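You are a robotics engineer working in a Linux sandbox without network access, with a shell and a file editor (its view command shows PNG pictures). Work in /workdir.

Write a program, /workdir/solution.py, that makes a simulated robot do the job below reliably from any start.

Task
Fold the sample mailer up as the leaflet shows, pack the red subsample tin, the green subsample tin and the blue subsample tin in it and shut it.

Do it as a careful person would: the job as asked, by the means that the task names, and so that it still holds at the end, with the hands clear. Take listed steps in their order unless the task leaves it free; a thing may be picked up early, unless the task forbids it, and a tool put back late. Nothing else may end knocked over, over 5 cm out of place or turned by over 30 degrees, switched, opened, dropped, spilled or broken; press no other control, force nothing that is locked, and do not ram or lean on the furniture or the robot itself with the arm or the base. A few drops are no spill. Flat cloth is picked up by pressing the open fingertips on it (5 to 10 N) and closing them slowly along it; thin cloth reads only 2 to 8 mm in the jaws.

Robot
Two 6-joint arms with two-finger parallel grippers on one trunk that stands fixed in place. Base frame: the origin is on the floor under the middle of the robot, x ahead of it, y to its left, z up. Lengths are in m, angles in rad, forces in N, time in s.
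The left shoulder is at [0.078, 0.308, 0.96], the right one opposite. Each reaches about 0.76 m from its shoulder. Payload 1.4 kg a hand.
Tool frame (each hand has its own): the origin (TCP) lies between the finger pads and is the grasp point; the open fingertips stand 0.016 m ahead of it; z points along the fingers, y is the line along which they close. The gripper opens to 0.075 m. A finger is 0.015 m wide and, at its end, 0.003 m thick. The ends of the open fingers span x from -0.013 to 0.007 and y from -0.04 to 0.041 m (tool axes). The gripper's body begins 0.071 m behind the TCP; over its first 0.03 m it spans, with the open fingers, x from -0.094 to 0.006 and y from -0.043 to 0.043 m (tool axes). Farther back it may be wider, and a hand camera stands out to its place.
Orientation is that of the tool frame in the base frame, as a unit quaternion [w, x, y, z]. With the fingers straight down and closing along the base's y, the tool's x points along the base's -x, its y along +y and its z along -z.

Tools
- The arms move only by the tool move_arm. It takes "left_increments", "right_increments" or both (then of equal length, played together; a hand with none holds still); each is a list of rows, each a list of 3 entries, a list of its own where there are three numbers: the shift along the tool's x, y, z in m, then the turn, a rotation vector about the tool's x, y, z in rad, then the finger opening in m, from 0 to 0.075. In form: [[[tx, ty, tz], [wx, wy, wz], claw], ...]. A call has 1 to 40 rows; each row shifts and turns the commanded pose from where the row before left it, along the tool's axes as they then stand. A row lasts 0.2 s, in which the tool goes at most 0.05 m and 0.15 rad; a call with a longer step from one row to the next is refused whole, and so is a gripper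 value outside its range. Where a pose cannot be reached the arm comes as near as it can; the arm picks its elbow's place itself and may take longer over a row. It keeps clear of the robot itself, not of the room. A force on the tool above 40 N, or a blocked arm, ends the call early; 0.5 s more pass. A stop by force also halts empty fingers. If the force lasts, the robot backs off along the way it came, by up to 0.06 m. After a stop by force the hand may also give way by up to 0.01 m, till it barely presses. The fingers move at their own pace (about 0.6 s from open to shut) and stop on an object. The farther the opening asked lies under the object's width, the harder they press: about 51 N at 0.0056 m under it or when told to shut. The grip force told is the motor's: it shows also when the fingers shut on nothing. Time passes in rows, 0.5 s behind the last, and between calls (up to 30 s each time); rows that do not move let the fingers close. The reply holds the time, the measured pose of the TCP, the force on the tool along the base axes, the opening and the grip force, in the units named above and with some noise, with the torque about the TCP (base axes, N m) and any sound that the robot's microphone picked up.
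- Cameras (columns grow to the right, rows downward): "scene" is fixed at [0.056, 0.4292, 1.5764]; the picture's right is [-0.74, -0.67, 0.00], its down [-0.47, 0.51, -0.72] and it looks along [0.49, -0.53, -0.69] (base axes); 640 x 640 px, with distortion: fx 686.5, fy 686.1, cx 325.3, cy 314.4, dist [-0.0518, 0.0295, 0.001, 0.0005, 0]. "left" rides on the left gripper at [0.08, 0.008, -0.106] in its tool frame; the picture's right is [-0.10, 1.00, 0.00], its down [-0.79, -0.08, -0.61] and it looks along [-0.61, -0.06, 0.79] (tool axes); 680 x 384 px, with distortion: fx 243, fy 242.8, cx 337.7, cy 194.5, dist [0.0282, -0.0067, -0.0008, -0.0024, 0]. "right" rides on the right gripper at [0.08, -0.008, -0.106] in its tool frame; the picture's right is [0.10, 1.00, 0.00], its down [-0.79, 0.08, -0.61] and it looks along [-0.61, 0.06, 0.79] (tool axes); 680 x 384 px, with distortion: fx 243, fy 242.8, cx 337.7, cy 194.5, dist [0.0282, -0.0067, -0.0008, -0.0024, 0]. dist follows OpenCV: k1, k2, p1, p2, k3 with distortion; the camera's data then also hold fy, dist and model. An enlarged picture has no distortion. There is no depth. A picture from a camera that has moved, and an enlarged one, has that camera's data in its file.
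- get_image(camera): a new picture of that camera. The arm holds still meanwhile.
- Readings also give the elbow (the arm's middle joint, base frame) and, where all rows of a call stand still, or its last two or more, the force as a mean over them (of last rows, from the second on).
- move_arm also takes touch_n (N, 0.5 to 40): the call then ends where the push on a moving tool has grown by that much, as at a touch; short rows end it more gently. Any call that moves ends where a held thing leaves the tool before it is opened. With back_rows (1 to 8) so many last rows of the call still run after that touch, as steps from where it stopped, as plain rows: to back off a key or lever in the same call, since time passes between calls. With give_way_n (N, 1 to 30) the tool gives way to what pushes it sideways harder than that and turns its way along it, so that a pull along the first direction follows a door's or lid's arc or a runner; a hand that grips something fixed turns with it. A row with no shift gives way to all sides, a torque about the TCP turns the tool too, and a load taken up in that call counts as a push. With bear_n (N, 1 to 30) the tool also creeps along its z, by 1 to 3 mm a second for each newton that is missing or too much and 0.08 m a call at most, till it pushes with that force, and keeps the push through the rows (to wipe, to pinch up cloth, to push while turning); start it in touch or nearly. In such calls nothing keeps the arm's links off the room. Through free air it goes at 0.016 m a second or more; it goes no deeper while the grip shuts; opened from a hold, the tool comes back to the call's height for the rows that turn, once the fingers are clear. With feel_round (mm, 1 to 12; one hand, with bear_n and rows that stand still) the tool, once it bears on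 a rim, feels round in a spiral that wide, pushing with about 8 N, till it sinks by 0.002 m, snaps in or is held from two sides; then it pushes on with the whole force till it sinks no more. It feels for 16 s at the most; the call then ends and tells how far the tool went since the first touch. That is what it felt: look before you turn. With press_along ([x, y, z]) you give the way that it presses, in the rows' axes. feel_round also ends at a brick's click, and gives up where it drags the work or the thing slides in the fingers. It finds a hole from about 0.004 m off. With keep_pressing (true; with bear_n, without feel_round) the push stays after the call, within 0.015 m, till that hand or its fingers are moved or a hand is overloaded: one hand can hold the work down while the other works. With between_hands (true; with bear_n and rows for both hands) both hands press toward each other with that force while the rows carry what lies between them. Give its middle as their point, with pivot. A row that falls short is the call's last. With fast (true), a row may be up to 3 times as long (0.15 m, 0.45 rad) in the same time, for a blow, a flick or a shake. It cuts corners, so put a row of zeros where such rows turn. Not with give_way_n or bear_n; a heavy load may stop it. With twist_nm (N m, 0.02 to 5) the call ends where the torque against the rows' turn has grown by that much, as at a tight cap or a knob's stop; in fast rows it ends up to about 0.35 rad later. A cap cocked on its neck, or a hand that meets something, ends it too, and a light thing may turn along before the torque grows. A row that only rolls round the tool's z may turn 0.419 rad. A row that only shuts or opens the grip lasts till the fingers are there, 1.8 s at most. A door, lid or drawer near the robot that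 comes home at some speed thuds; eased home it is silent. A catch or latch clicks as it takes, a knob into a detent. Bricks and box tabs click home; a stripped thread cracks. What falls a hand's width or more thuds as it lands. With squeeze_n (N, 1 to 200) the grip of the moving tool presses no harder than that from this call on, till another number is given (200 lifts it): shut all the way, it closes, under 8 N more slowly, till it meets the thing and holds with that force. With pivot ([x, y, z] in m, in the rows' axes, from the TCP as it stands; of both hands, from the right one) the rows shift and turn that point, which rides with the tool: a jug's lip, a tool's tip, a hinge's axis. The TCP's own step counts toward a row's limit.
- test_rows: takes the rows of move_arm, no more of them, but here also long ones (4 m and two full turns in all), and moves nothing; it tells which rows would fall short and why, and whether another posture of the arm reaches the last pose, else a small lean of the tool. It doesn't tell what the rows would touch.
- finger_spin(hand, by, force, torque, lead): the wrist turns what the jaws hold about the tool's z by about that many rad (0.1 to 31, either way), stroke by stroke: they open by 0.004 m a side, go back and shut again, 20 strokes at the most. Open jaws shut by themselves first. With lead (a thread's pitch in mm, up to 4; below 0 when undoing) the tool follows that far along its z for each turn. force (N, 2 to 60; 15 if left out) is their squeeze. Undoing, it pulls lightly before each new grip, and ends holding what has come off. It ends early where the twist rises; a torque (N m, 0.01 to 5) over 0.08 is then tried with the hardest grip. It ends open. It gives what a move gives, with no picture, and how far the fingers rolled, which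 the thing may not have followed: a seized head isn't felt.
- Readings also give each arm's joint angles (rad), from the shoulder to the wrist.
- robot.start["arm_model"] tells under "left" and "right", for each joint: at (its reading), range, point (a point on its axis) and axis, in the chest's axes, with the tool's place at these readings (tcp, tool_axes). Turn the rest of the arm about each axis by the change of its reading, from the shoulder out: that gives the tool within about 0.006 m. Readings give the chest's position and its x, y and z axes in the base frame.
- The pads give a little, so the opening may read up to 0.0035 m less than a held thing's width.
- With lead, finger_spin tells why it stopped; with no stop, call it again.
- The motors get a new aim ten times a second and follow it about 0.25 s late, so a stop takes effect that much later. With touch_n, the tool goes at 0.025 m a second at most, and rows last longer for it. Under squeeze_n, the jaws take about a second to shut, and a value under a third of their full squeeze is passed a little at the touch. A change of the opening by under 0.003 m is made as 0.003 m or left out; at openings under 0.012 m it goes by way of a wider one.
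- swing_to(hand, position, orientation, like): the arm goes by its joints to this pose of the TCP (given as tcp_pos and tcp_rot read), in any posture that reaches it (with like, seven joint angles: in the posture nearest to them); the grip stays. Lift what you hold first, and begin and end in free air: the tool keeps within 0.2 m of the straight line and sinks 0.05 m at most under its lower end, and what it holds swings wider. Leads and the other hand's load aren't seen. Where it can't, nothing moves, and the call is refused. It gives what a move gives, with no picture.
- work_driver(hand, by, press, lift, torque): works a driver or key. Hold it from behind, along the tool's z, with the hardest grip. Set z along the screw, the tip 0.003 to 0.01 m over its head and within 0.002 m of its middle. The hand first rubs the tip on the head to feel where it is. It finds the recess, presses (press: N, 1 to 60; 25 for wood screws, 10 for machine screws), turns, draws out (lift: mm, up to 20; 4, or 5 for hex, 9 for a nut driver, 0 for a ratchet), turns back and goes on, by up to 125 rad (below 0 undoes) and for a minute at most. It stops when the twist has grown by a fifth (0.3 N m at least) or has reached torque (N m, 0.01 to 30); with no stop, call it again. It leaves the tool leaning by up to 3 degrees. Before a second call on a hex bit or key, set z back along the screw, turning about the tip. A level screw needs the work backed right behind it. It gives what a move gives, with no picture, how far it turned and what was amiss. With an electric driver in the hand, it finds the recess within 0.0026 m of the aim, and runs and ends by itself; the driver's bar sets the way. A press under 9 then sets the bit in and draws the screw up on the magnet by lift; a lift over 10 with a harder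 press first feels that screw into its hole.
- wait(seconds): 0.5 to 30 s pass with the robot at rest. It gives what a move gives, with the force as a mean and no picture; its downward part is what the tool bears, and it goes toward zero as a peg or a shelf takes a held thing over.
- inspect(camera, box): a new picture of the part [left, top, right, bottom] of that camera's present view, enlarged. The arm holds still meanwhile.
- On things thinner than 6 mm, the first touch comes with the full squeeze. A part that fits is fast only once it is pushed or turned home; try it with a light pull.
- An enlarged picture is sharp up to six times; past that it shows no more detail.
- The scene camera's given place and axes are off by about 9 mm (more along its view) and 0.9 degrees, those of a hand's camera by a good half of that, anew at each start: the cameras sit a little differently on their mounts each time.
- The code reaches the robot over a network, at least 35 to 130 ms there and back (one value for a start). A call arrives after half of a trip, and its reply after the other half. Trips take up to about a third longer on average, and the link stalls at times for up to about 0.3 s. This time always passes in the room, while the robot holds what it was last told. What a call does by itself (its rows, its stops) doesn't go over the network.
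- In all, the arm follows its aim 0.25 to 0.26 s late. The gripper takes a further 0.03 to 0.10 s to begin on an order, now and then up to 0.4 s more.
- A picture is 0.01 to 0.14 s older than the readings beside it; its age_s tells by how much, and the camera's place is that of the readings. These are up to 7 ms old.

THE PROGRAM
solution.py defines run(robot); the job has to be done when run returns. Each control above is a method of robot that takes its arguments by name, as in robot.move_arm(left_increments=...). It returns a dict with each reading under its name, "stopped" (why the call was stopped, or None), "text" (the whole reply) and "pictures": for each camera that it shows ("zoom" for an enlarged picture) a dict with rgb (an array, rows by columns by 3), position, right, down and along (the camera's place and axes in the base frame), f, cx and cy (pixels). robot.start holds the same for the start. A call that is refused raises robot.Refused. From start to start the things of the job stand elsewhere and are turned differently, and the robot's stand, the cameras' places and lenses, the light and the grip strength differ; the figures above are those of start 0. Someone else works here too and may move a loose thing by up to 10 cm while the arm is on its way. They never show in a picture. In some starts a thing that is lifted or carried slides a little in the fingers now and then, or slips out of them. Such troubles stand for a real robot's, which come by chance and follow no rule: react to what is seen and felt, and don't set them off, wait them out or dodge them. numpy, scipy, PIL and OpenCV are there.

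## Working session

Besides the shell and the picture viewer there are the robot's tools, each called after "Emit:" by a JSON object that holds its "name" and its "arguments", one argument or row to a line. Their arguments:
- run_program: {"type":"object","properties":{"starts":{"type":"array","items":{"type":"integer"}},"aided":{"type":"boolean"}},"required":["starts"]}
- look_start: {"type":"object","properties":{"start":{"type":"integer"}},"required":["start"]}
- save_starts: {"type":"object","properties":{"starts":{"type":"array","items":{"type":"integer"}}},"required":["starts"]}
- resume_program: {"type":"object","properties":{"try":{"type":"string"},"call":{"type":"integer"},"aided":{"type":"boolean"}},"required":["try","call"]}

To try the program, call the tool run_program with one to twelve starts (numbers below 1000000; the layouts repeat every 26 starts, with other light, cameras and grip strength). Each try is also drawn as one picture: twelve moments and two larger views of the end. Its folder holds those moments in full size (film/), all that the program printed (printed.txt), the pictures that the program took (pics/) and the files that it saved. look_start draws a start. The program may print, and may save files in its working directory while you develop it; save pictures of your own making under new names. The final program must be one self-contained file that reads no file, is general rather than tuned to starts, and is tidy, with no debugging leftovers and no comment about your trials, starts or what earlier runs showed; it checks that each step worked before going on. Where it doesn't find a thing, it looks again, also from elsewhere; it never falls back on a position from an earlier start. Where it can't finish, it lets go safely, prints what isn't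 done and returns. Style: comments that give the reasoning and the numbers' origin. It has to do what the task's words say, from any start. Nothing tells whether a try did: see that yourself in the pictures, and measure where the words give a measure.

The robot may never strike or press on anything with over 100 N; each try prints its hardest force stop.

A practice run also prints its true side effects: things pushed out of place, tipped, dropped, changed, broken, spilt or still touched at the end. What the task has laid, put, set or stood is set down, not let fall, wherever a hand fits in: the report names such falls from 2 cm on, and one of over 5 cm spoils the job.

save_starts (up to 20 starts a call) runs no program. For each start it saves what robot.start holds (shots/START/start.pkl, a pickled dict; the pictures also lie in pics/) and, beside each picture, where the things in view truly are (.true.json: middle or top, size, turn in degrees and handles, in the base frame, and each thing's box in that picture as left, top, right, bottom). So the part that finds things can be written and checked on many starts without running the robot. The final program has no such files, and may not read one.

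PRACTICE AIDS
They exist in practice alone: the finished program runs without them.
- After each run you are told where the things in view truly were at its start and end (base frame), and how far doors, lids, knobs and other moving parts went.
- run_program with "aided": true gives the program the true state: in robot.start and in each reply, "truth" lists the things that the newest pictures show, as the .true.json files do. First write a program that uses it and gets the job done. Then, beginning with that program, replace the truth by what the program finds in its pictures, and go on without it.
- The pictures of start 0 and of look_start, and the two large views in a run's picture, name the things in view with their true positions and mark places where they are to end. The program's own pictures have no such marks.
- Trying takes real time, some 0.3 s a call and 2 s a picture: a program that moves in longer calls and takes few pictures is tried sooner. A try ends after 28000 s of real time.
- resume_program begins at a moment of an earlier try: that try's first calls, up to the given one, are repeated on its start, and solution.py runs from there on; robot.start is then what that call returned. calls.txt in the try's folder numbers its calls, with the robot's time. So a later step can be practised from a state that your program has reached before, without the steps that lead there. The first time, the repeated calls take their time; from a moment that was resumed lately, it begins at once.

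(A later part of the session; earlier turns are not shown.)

```bash
cd /workdir && cat src/e_hands.py | head -520
```

```text
# ---------------------------------------------------------------- folding
#
# Card springs back. Measured on this mailer, a crease that was bent to 38, 75, 108, 136 and 160
# degrees comes to rest at 13, 32, 54, 69 and 84, and some 9 degrees further if it was held there for
# five seconds. So every fold is overbent. A long crease takes up to 0.25 N m while the whole mailer
# slides under 0.2 N, so one hand always holds it down. The hands' leans and spins in the tables
# below lie midway in the corridors where they clear the card, the table and each other.

def jaw_line(axes, way):
    """The direction from the middle of the jaws to the finger that lies more to this way."""
    return axes[:, 1] * np.sign(axes[:, 1] @ way)


def fork(mailer, axes, depth, push, u, opening):
    """The aim that has the near one of two open fingers depth mm under the front wall's edge."""
    tip = mailer.on("front", u, -109.3, -1.4) + depth / 1000 * axes[:, 2]
    lowest = TABLE - 0.001 + 0.006 * abs(axes[2, 0]) + 0.0025 * abs(axes[2, 1])     # grazing the table
    tip -= axes[:, 2] * max(0, lowest - tip[2]) / -axes[2, 2]
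    return Aim(tip + jaw_line(axes, mailer.axes[:, 1]) * opening / 2, axes, opening, push)


def astride(mailer, side, point, lean_u, lean_v, opening, finger, push=(0, 0, 0)):
    """The aim that has the outer (1) or inner (-1) finger at a point of a side flap."""
    axes = mailer.hand(0, side * lean_u, lean_v)
    return Aim(point - finger * jaw_line(axes, side * mailer.axes[:, 0]) * opening / 2, axes, opening, push)


# The middles of the flat blank's outer panels (mm).
PRESS_SPOTS = [(0, -80), (0, 232)] + mirrored([(113, -78), (182, 0), (113, 78), (104, 165)])


class Folder:
    """The two hands' moves on the mailer. Each starts and ends where the hands can see it."""

    def __init__(self, robot):
        self.robot, self.rig = robot, Rig(robot)
        self.arms = self.rig.arms
        self.home = Mailer([0.40, -0.03, TABLE], -90)   # where the mailer is to stand
        self.mailer = None                              # how it was last seen
        self.edge = None                                # x of the table's front edge
        self.holder = None                              # the hand that holds it down
        self.latched = set()
        self.grey = {hand: table_tint([View(robot.start["pictures"][hand])]) for hand in HANDS}

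    # -- looking and holding

    def station(self, hand):
        """Where a hand waits: out of the way, with the whole mailer beside the fingers in its picture."""
        side, square = self.arms[hand].side, Mailer(self.home.centre, -90)
        return Aim(square.at(side * 255, -70, 185), square.hand(-side * 10, side * 10, -5), 0.02)

    def stand_back(self, *hands):
        goals = {hand: self.station(hand) for hand in hands
                 if np.linalg.norm(self.arms[hand].aim.tip - self.station(hand).tip) > 0.002}
        if goals:
            self.rig.travel(goals, hold=1)

    def see(self, hand, points=None):
        """Take a hand camera's picture. Given points, it is enlarged to frame them."""
        arm, start = self.arms[hand], self.robot.start
        if points is None:
            picture = self.robot.get_image(camera=hand)["pictures"][hand]
        else:       # the first picture tells how the camera sits on the hand, and so where the points will show
            box = Sight(arm, start["pictures"][hand], arm.pose_in(start)).view.box_round(points)
            picture = self.robot.inspect(camera=hand, box=box)["pictures"]["zoom"]
        sight = Sight(arm, picture, arm.read_pose)
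        hulls = [hull for each in self.arms.values() for hull in hand_hulls(each, each is arm)]
        sight.evidence = Evidence(sight.view, self.grey[hand], hulls)
        return sight

    def look(self, expected=(), stay=()):
        """Measure the mailer anew. The angles just worked on are sought widely about the expected ones."""
        self.stand_back(*(hand for hand in HANDS if hand != self.holder and hand not in stay))
        fit = self.measure(self.mailer.folded(dict(expected)), dict(expected))
        self.mailer = fit.mailer(fit.x)
        return self.mailer

    def measure(self, guess, expected):
        """Fit the mailer to both cameras' pictures. A right fit has over 78 percent of its edges on
        edges in the pictures, a wrong one under 62; then the mailer is sought up to 0.15 m around."""
        fixed = [f"{hand} {part}" for hand in self.latched for part in ("outer", "top", "inner", "front ear", "back ear")]
        around = [(0, 0, 0), (0, 0, 25), (0, 0, -25)] + [(80 * cos(way), 80 * sin(way), 0) for way in range(0, 360, 60)]
        for starts in (around[:1], around):
            starts, fits = [Mailer(guess.at(u, v, 0), guess.yaw + yaw, guess.angles) for u, v, yaw in starts], []
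            evidence = [self.see(hand, np.array([start.corners() for start in starts])).evidence for hand in HANDS]
            for start in starts:
                fits.append(Fit(evidence, start, expected if len(starts) == 1 else PANELS, fixed).run())
                if fits[-1].agreement() > 0.74:
                    return fits[-1]
        best = max(fits, key=lambda fit: fit.top)
        if best.agreement() < 0.6:
            raise Trouble("the mailer is not seen")
        return best

    def press_down(self, u, v, lean_u, lean_v, opening, force, expected=()):
        """Pin the flat card to the table with the left fingertips."""
        mailer, axes = self.mailer, self.mailer.hand(-90, lean_u, lean_v)
        touch = Aim(mailer.at(u, v, 2.8 + 6 * abs(axes[2, 0]) + 2.5 * abs(axes[2, 1])), axes, opening)
        if not self.holder:
            self.rig.travel({"left": touch.shifted(0.06 * UP)})
        elif np.linalg.norm(self.arms["left"].aim.tip - touch.tip) > 0.008:
            self.lift_holder(touch.shifted(0.035 * UP), step=0.01)
        else:
            return mailer
        self.rig.move({"left": touch.shifted(0.007 * UP)}, step=0.008)
        self.rig.settle("left")
        self.rig.move({"left": [touch, touch.but(push=-force * UP)]}, step=0.005)
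        self.holder = "left"
        return self.look(expected)

    def lift_holder(self, *path, step=0.02):
        hand, self.holder = self.holder, None
        eased = self.arms[hand].aim.but(push=(0, 0, 0))
        self.rig.move({hand: [eased, eased.shifted(0.007 * UP), *path]}, step=step)

    def hold_wall(self, hand, upright=88):
        """Pinch the front wall, stand it up, draw the mailer home and press the wall on the table."""
        if self.holder == hand:
            return self.mailer
        if self.holder:
            self.let_go()
        side, mailer = self.arms[hand].side, self.mailer

        def pinch(angle, opening=0.0, force=0, height=39, place=mailer):
            axes = rot(place.axes[:, 0], 90 - angle) @ place.hand(side * 90, side * 38)
            return Aim(place.folded({"front": angle}).on("front", side * 56, -51.5 - height), axes, opening, -force * UP)

        # Leaning by over 28 degrees, the hand would come close to the robot's shelf.
        angle = max(mailer.angles["front"], 62)
        astride_it = pinch(angle, 0.044).but(tip=pinch(mailer.angles["front"], height=48).tip)
        self.rig.travel({hand: astride_it.drawn_back(0.05)})
        self.rig.move({hand: astride_it.drawn_back(0.02)}, step=0.015)
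        self.rig.settle(hand)
        self.rig.move({hand: astride_it.drawn_back(-0.012)}, step=0.008)
        self.rig.settle(hand)
        self.rig.move({hand: [pinch(angle, 0.02), pinch(angle)]}, hold=4, squeeze_n=200)
        self.holder = hand
        if np.linalg.norm(mailer.centre - self.home.centre) > 0.008 or abs(mailer.yaw - self.home.yaw) > 3:
            self.rig.move({hand: pinch(angle, place=self.home)}, step=0.01, swing=0.04)
            self.mailer = mailer.placed(self.home)
        self.rig.move({hand: [pinch(to, force=force, place=self.mailer) for to, force in
                              ((angle, 4), ((angle + upright) / 2, 8), (upright, 10), (upright, 18))]}, swing=0.06)
        return self.look({"front": upright})

    def let_go(self):
        hand, self.holder = self.holder, None
        eased = self.arms[hand].aim.but(push=(0, 0, 0))
        opened = eased.but(opening=0.028)
        self.rig.move({hand: eased})
        self.rig.move({hand: opened}, hold=1)
        self.rig.move({hand: [opened.shifted(0.05 * UP),
                              opened.shifted(self.mailer.axes @ [0.12 * self.arms[hand].side, -0.03, 0.07])]})
        if self.latched:
            self.look()
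        else:       # the wall springs outward and pushes the mailer back off the outer finger
            self.mailer = Mailer(self.mailer.at(0, 18, 0), self.mailer.yaw, self.mailer.angles)
            self.look({"front": 60})

    def back_off(self):
        """After a mishap, take all load off, open the fingers and draw both hands out the way they point."""
        self.holder = None
        for hand, arm in self.arms.items():
            if np.linalg.norm(arm.tip - self.station(hand).tip) > 0.02:
                here = Aim(arm.tip, arm.axes, min(max(arm.width + 0.012, 0.025), 0.075))
                for aim in (here, here.drawn_back(0.025), here.drawn_back(0.06)):
                    try:
                        self.rig.move({hand: aim}, hold=1, squeeze_n=200)
                    except Trouble:
                        pass

    # -- the flat blank

    def slide(self, goal):
        """Press both hands on the blank and take it as far toward a pose as one stroke can.

        Fingertips grip card little better than the table does. The blank follows them by some
        85 percent, and turns only if they are far apart and each on a small panel.
        """
        mailer = self.mailer

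        def way(hand, spot, share):
            arm, aims = self.arms[hand], []
            for part in np.linspace(0, share, 6):
                tip = mailer.toward(goal, part).at(*spot, 3.5)
                lean = np.interp(np.linalg.norm((tip - arm.foot)[:2]), (0.42, 0.62), (0, 34))
                aims.append(Aim(tip, rot("x", arm.side * 10) @ arm.leaning_back(tip, lean), 0))
            return aims

        def can_go(hand, aims):
            lifted = [aim.shifted(0.04 * UP) for aim in (aims[0], aims[-1])]
            return (min(aim.tip[0] for aim in aims) > max(self.edge + 0.03, 0.29)
                    and self.arms[hand].reaches([lifted[0], *aims[::5], lifted[1]], 0.1))

        def gap(pair):
            return min(left.tip[1] - right.tip[1] for left, right in zip(*pair))

        for share in (1, 0.7, 0.5, 0.35, 0.2):
            ways = [[aims for aims in (way(hand, spot, share) for spot in PRESS_SPOTS) if can_go(hand, aims)]
                    for hand in HANDS]
            pair = max(itertools.product(*ways), key=gap, default=None)
            if pair and gap(pair) > 0.19:
                break
        else:
            raise Trouble("the blank lies out of reach")
        ways = dict(zip(HANDS, pair))
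        self.rig.travel({hand: aims[0].shifted(0.04 * UP) for hand, aims in ways.items()})
        self.rig.move({hand: [aims[0].shifted(0.008 * UP), aims[0], aims[0].but(push=-8 * UP)]
                       for hand, aims in ways.items()}, step=0.008)
        self.rig.move({hand: [aim.but(push=-8 * UP + 3 * unit(drag + 1e-9)) for aim, drag in
                              zip(aims, np.gradient([aim.tip for aim in aims], axis=0))]
                       for hand, aims in ways.items()}, step=0.012)
        self.rig.move({hand: [aims[-1], aims[-1].shifted(0.04 * UP)] for hand, aims in ways.items()})
        self.mailer = mailer.toward(goal, 0.85 * share)
        self.look()

    def pry(self, hand, heel, way, spin, span, top, late_force):
        """Stand a flat flap's edge off the table, so that a finger fits under it.

        One finger pins the card beside the crease, the other bears on the flap's cut
        edge, and the hand tips back over the first.
        """
        mailer = self.mailer
        way, upright = mailer.axes @ [*way, 0.0], mailer.hand(spin)
        toe, wide = np.sign(upright[:, 1] @ way), span + 8

        def aim(lean, force=0, z=2.8, span=span, opening=wide):
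            axes = rot(np.cross(way, UP), lean) @ upright
            tip = mailer.at(*heel, z + 2.5 * max(0, sin(lean))) + toe * span / 2000 * axes[:, 1]
            return Aim(tip, axes, opening / 1000, -force * UP)

        level = -2.3    # the outer finger stands on the table, a card's thickness lower
        self.rig.travel({hand: aim(level, z=50, span=wide)})
        self.rig.move({hand: aim(level, z=12, span=wide)})
        self.rig.settle(hand)
        self.rig.move({hand: [aim(level, span=wide), aim(level, 14, span=wide)]}, step=0.005)
        self.rig.move({hand: aim(level, 14, opening=0)}, hold=5, squeeze_n=12)
        self.rig.move({hand: [aim(20, 16, span=span - 4, opening=0),
                              aim(top, late_force, span=span - 4, opening=0)]}, swing=0.05)
        self.rig.move({hand: aim(top, late_force, span=span - 4)}, hold=3, squeeze_n=200)
        self.rig.move({hand: [aim(top, z=3, span=wide), aim(top / 2, z=30, span=wide), aim(0, z=60, span=wide)]})

    def pry_side(self, hand):
        side = self.arms[hand].side
        self.pry(hand, (side * 157, -24), (side, 0), 0, 58, 38, 11)
        self.look({f"{hand} inner": 12})

    def pry_front(self):
        self.pry("right", (35, -42), (0, -1), 90, 67, 22, 18)
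        self.look({"front": 7})

    def crack_back(self):
        """Pin the back wall and lift the base by its front wall, which leaves the back wall at 30 degrees."""
        mailer = self.press_down(-45, 85, -22, 0, 0.03, 20)
        across, back = mailer.axes[:, 0], mailer.axes[:, 1]
        axes, hinge = mailer.hand(90, 8, -25), mailer.at(0, 51.5, 1.4)

        def lift(angle, front, effort=1):
            tilted, tilt = mailer.folded({"front": front}), rot(across, -angle)
            tilted.frames["base"] = tilt @ mailer.axes, hinge + tilt @ (mailer.at(0, 0, 1.4) - hinge)
            edge = tilted.on("front", 65, -109.3)
            inward = unit(mailer.at(65, 51.5, 0) - edge)
            push = np.interp(angle, (25, 60), (2.5, 0.8)) * inward + np.interp(angle, (10, 30), (2.2, 1.2)) * np.cross(across, inward)
            return fork(tilted, axes, 16, effort * push, 65, 0.04)

        front = mailer.angles["front"]
        under = lift(0, front, 0)
        before = under.shifted(-0.012 * back)
        self.rig.travel({"right": before.shifted(0.05 * UP)})
        self.rig.move({"right": before.shifted(0.006 * UP)})
        self.rig.settle("right")
        self.rig.move({"right": [before, under, under.but(push=2.5 * back)]}, step=0.004)
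        self.rig.move({"right": [lift(0, angle) for angle in (front + 4, max(front + 5, 15), max(front + 6, 22))]}, step=0.006)
        self.rig.move({"right": [lift(angle, 22) for angle in (3, 10, 20, 30, 40, 50, 60, 72)]}, step=0.01)
        out = lift(30, front, 0)
< truncated 11 characters >f.rig.move({"right": [lift(72, 20, 0), lift(50, 15, 0), out, out.shifted(-0.025 * back),
                                 out.shifted(0.05 * UP - 0.025 * back)]}, step=0.02)
        self.stand_back("right")
        # Bent like this, the blank would lie as well on its lid: the left hand puts the base down.
        self.press_down(-38, 24, -22, 0, 0.036, 22, {"back": 26, "front": 10})

    # -- front and back wall

    def raise_front(self):
        """Hook a finger under the front wall and swing it to 104 degrees; it comes to rest at 50."""
        mailer = self.press_down(-38, 24, -22, 0, 0.036, 22)
        back, first, opening = mailer.axes[:, 1], mailer.angles["front"], 0.026

        def swing(angle, effort=1):
            bent = mailer.folded({"front": angle})
            room = bent.on("front", 40, -109.3)[0] - 0.235      # between the hand's camera and the robot's shelf
            axes = mailer.hand(90, np.interp(angle, (40, 90), (12, 28)), -np.interp(room, (0.04, 0.085), (20, 40)))
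            push = effort * bent.frame("front")[0] @ [0, np.interp(angle, (20, 50), (1.5, 0)),
                                                      np.interp(angle, (first, first + 10, first + 40), (1.5, 3.5, 3.2))]
            at_edge = fork(bent, axes, np.interp(angle, (10, 50), (8, 10)), push, 40, opening)
            on_face = Aim(bent.on("front", 40, -99.5, -1.4) + jaw_line(axes, back) * opening / 2, axes, opening, push)
            return at_edge.toward(on_face, np.interp(angle, (40, 55), (0, 1)))

        under = swing(first, 0)
        before = under.shifted(-0.014 * back)
        self.rig.travel({"right": before.shifted(0.07 * UP)})
        self.rig.move({"right": before.shifted(0.006 * UP)})
        self.rig.settle("right")
        self.rig.move({"right": [before, under, under.but(push=1.5 * back)]}, step=0.004)
        if self.rig.crank("right", swing, first, 50) > 40:
            self.rig.crank("right", swing, 50, 104, lead=16)
            self.rig.move({"right": [swing(angle, 0) for angle in (90, 70, 55)]}, step=0.015)
        out = swing(40, 0)
        self.rig.move({"right": [out, out.shifted(-0.015 * back), out.shifted(0.04 * UP - 0.015 * back)]}, step=0.015)
        self.look({"front": 50})

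    def raise_back(self):
        """Swing the back wall over by the lid's right wing and press it flat, so that it rests upright."""
        mailer = self.press_down(-30, 0, -18, -7, 0.0, 20)
        across, back = mailer.axes[:, 0], mailer.axes[:, 1]
        angles = (30, 42, 54, 66, 78, 89, 110, 150)

        def by_wing(angle, opening=0.0, moment=0.17, down=None):
            # The wing is pinched 126 mm from the crease. Past upright the hand also keeps the mailer down.
            sweep = np.interp(angle, angles, (-5, 3, 10, 20, 32, 35, 35, 35))
            wing = np.interp(angle, angles, (28, 26, 22, 15, 5, -3, -6, -22))
            bent = mailer.folded({"back": angle, "right wing": wing})
            push = (bent.normal("back") * moment / 0.126 if down is None else
                    -down * UP - back * (moment / 0.126 + down * cos(angle)) / sin(angle))
            axes = rot(across, angle - 90) @ rot(UP, -wing) @ mailer.hand(90, 90 - sweep)
            return Aim(bent.on("right wing", 94, 177.5), axes, opening, push)

        first = mailer.angles["back"]
        pinch = by_wing(first, 0.046, 0)
        round_it = pinch.shifted(-np.interp(first, (30, 70), (0.013, 0)) * mailer.normal("back"))
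        self.rig.travel({"right": round_it.shifted(0.05 * across + 0.06 * UP)})
        self.rig.move({"right": round_it.shifted(0.05 * across)})
        self.rig.settle("right")
        self.rig.move({"right": round_it}, step=0.01)
        self.rig.move({"right": pinch.but(opening=0.02)})
        self.rig.move({"right": pinch.but(opening=0)}, squeeze_n=10, hold=4)
        self.rig.follow("right", [by_wing(angle) for angle in angles[1:6] if angle > first + 4], step=0.012, most=2)
        self.rig.move({"right": by_wing(89)}, squeeze_n=200, hold=3, leaning=True)
        self.rig.move({"right": by_wing(89, down=10)}, leaning=True)
        self.lift_holder(*(Aim(mailer.at(*place), mailer.hand(-90, *lean), 0) for place, lean in (
            ((-40, -10, 70), (-18, -10)), ((-200, -40, 90), (-18, -5)), ((-215, 40, 110), (-15, 8)))), step=0.03)
        self.rig.move({"right": [by_wing(angle, 0, moment, down) for angle, down, moment in (
            (98, 10, 0.18), (108, 8, 0.19), (120, 6, 0.19), (140, 4.5, 0.24))]}, step=0.008, leaning=True)
        seen = self.look({"back": 135, "right wing": -15}, stay=HANDS)
        if seen.angles["back"] < 115:
            raise Trouble("the back wall did not come over")

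        def on_wall(angle, force=0, gap=0):
            tip = seen.folded({"back": angle}).on("back", -45, 96.5, -1.4 - gap) + 0.003 * UP
            return Aim(tip, seen.hand(-90, -25, 3), 0, -force * (UP + back * np.interp(angle, (130, 150), (0.27, 0.05))))

        near = on_wall(134, gap=8)
        way_in = [near.shifted(0.04 * UP + 0.01 * back - 0.1 * across), near.shifted(0.02 * UP + 0.01 * back), near]
        self.rig.move({"left": way_in})
        self.rig.move({"left": [on_wall(136), on_wall(140, 7)]}, step=0.005)
        for angle, force in ((150, 13), (157, 18), (163, 22)):
            self.rig.move({"left": on_wall(angle, force), "right": by_wing(150, 0, 0.08, 1.5)}, step=0.004)
        self.robot.wait(seconds=8)
        self.rig.move({"left": [on_wall(152, 6), on_wall(140, 4)],
                       "right": [by_wing(146, 0, 0.1, 2), by_wing(138, 0, 0.15, 3)]}, step=0.006)
        self.rig.move({"left": [on_wall(136), *way_in[::-1], Aim(seen.at(-240, 20, 110), seen.hand(-90, -20), 0)]}, step=0.02)
        self.rig.move({"right": [by_wing(angle, 0, moment, down) for angle, down, moment in (
            (134, 3, 0.16), (120, 5, 0.12), (105, 7, 0.06), (94, 7, 0), (94, 0, 0))]}, step=0.012)
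        opened = by_wing(94, 0.04, 0)
        self.rig.move({"right": opened}, hold=2)
        out = opened.drawn_back(0.04)
        self.rig.move({"right": [out, out.shifted(0.06 * across - 0.03 * back)]})
        self.look({"back": 91, "right wing": 0, "left back ear": -20, "right back ear": -20})

    def poke_back(self, hand):
        """Nudge the back wall, which rests anywhere in a band of ten degrees, to just short of upright.

        Further out, its ear would stand in the inner wall's way; further in, the lid's wing would.
        """
        side = self.arms[hand].side

        def behind(angle, force=0.0, gap=0):
            bent = mailer.folded({"back": angle})
            axes = rot(mailer.axes[:, 0], angle - 90) @ mailer.hand(side * 90, side * 58)
            return Aim(bent.on("lid", side * 72, 163.5, 18.6 - gap), axes, 0.04, force * bent.normal("back"))

        for goal in (85, 88, 91):
            mailer = self.hold_wall(OTHER[hand])
            near = behind(mailer.angles["back"], gap=15)
            self.rig.travel({hand: near.drawn_back(0.085)})
            self.rig.move({hand: near})
            self.rig.move({hand: behind(goal, 0.6)}, step=0.006)
            self.rig.move({hand: behind(80, gap=6)}, step=0.008)
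            self.rig.move({hand: behind(80, gap=6).drawn_back(0.085)})
            if self.look({"back": 85}).angles["back"] >= 81:
                return

    # -- ears and sides

    def fold_ear(self, hand, wall):
        """Push an ear round with shut fingers and hold it there."""
        mailer, side = self.hold_wall(OTHER[hand]), self.arms[hand].side
        name, outward = f"{hand} {wall} ear", side * mailer.axes[:, 0]
        first, top = mailer.angles[name], 138
        # Rows: the ear's angle, the hand's spin, its lean outward and its lean to the back.
        if wall == "front":
            table = (90, 75, 45, -10), (120, 90, 42, 0)
        elif first < 38:    # a back ear that points back has to be fetched from behind first
            table, top = ((-12, -30, 42, -14), (10, -30, 44, -28), (50, -30, 44, -30), (70, -30, 46, -36), (92, -30, 50, -34)), 94
        else:
            table = (45, 80, 45, -32), (70, 80, 43, -28), (110, 80, 42, -26), (138, 80, 38, -30)

        def push(angle, force=1.6, gap=0.0):
            bent, (angles, *columns) = mailer.folded({name: angle}), zip(*table)
            spin, lean_u, lean_v = (np.interp(angle, angles, column) for column in columns)
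            aim = touching(bent, name, side * 122, 73.5 if wall == "back" else -73.5,
                           mailer.hand(side * spin, side * lean_u, lean_v), force)
            return aim.shifted(-gap * bent.normal(name))

        near = push(first, 0, 0.009)
        self.rig.travel({hand: near.shifted(0.07 * outward + 0.02 * UP)})
        self.rig.move({hand: [near.shifted(0.04 * outward + 0.01 * UP), near]})
        self.rig.crank(hand, push, first, top, lead=20, most=2.5)
        self.robot.wait(seconds=6)
        out = push(top - 62, 0)
        self.rig.move({hand: [push(top - 25, 0), push(top - 45, 0), out, out.shifted(0.04 * outward),
                              out.shifted(0.08 * outward + 0.05 * UP)]}, step=0.02)
        self.look({name: 0.57 * top})

    def raise_side(self, hand):
        """Hook a finger under a side flap and stand it up; it comes to rest at 47 degrees."""
        mailer, side = self.hold_wall(OTHER[hand]), self.arms[hand].side
        outer, top, inner = (f"{hand} {part}" for part in ("outer", "top", "inner"))
        first, outward = max(mailer.angles[outer], 0), side * mailer.axes[:, 0]
        tipped = mailer.rolled(hand) - mailer.angles[outer]

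        def swing(angle, effort=1):
            bent = mailer.folded({outer: angle, top: np.interp(angle - first, (0, 25), (0, 8 * effort)),
                                  inner: np.interp(angle - first, (0, 4, 25), (tipped, tipped + 10, 18 + 7 * effort))})
            push = effort * bent.frame(inner)[0] @ [-side * np.interp(angle, (8, 25), (0.8, -0.3)), 0, 1.2]
            edge = bent.on(inner, side * 213.7, -18, -1.4)
            under = edge + min(0.012, (edge[2] - TABLE - 0.003) / cos(48)) * mailer.hand(0, side * 48)[:, 2]
            on_face = astride(mailer, side, bent.on(inner, side * 197, -18, -1.4), 48,
                              np.interp(angle, (30, 80), (0, -35)), 0.044, 1, push)
            return astride(mailer, side, under, 48, 0, 0.044, 1, push).toward(on_face, np.interp(angle, (10, 28), (0, 1)))

        under = swing(first, 0)
        before = under.shifted(0.022 * outward)
        self.rig.travel({hand: before.shifted(0.04 * UP)})
        self.rig.move({hand: before.shifted(0.005 * UP)})
        self.rig.settle(hand)
        self.rig.move({hand: [before, under]}, step=0.006)
        self.rig.crank(hand, swing, first, max(28, first + 4), lead=7, most=2)
        self.rig.crank(hand, swing, max(28, first + 4), 92, lead=14, most=2)
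        self.robot.wait(seconds=3)
        self.rig.move({hand: [swing(75, 0.5), swing(58, 0), swing(42, 0), swing(42, 0).drawn_back(0.035)]}, step=0.015)
        self.look({outer: 47, top: 3, inner: 16})

    def roll_side(self, hand):
        """Roll the inner wall over the ears into the box, then lever its tab into the slot."""
        mailer, side = self.hold_wall(OTHER[hand]), self.arms[hand].side
        outer, top, inner = (f"{hand} {part}" for part in ("outer", "top", "inner"))

        def roll(total, gap=0):
            # Pushed close to its crease, the inner wall takes the other two panels along before it bends.
            def at(*values):
                return np.interp(total, (66, 124, 156, 180, 204, 230), values)
            wall, rim = at(47, 92, 92, 91, 90, 89), at(3, 9, 36, 56, 76, 82)
            bent = mailer.folded({outer: wall, top: rim, inner: total - wall - rim})
            push = bent.frame(inner)[0] @ [side * at(0, 0.3, 1.6, 2, 2, 1.4), 0, at(0, 1.5, 3.8, 3.8, 3.6, 2.2)]
            point = bent.on(inner, side * at(170, 170, 170, 171, 173, 186), -18, -1.4 - gap) + 0.002 * UP
            return astride(mailer, side, point, at(48, 44, 28, 18, 16, 8), at(-10, -35, -31, -29, -29, -27),
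                           at(0.04, 0.04, 0.04, 0.04, 0.04, 0.038), -1, push)

        self.rig.travel({hand: roll(66, 16).drawn_back(0.05)})
        self.rig.move({hand: [roll(66, 16), roll(66, 6)]}, step=0.015)
        for first, last in ((66, 124), (124, 160), (160, 204), (204, 230)):
            self.rig.crank(hand, roll, first, last, lead=24, most=3)
        if self.look({outer: 89, top: 82, inner: 59}, stay=HANDS).angles[outer] > 75:
            self.latch(hand)
        upright = astride(self.mailer, side, self.mailer.at(side * 103.6, -18, 47), 0, -27, 0.0275, 1)
        self.rig.move({hand: self.arms[hand].aim.but(opening=0.026, push=(0, 0, 0))}, hold=2, squeeze_n=200)
        self.rig.move({hand: [upright, upright.shifted(0.035 * UP), upright.shifted(mailer.axes @ [side * 0.08, -0.02, 0.06])]}, step=0.02)
        self.look({outer: 90, top: 83, inner: 97} if hand in self.latched else {outer: 70, top: 45, inner: 45})

    def latch(self, hand):
        """Clamp the doubled side wall (85.1 to 94.6 mm from the middle, 61 high) and roll it inward till it clicks."""
        mailer, side, clicks = self.mailer, self.arms[hand].side, self.rig.clicks

        def deep(z, opening):
            return astride(mailer, side, mailer.at(side * 94.6, -18, z), 0, -27, opening, 1)

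        def rolled(lean):
            depth = (14 + 9.5 * sin(lean)) / cos(lean)
            width = 9.5 * cos(lean) + depth * sin(lean)
            return astride(mailer, side, mailer.at(side * 85.1, -18, 61 - depth), -lean, -27, width / 1000, -1, -8 * UP).but(opening=0)

        self.rig.move({hand: [deep(36, 0.028), deep(35, 0.016), deep(35, 0.0095).but(opening=0)]}, step=0.002, swing=0.05, hold=3)
        self.rig.move({hand: deep(35, 0.0095).but(opening=0.013)}, hold=1)
        self.rig.move({hand: deep(47, 0.0095).but(opening=0.013)}, step=0.005)
        self.rig.settle(hand)
        self.rig.move({hand: deep(47, 0.0095).but(opening=0)}, hold=6, squeeze_n=30)
        for lean in (14, 19, 24):
            self.rig.move({hand: rolled(lean)}, swing=0.04)
            if self.rig.clicks > clicks:
                self.latched.add(hand)
                return

    # -- the lid

    def bend_lid_back(self, hand):
        """Bend the lid backward, out of the wrists' way."""
        mailer, side = self.hold_wall(OTHER[hand]), self.arms[hand].side

        def push(angle, force=3, gap=0):
            bent = mailer.folded({"lid": -angle})
            axes = mailer.hand(side * 90, side * 32, np.interp(angle, (0, 55), (-38, -20)))
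            return Aim(bent.on("lid", side * 52, 184.4, 3.9 + gap), axes, 0, -force * bent.normal("lid"))

        first = -mailer.angles["lid"]
        before = push(min(first, 0), 0, 40).shifted(0.04 * side * mailer.axes[:, 0])
        self.rig.travel({hand: before})
        self.rig.move({hand: push(first, 0, 8)})
        self.rig.crank(hand, push, first, 56, lead=18, most=2)
```

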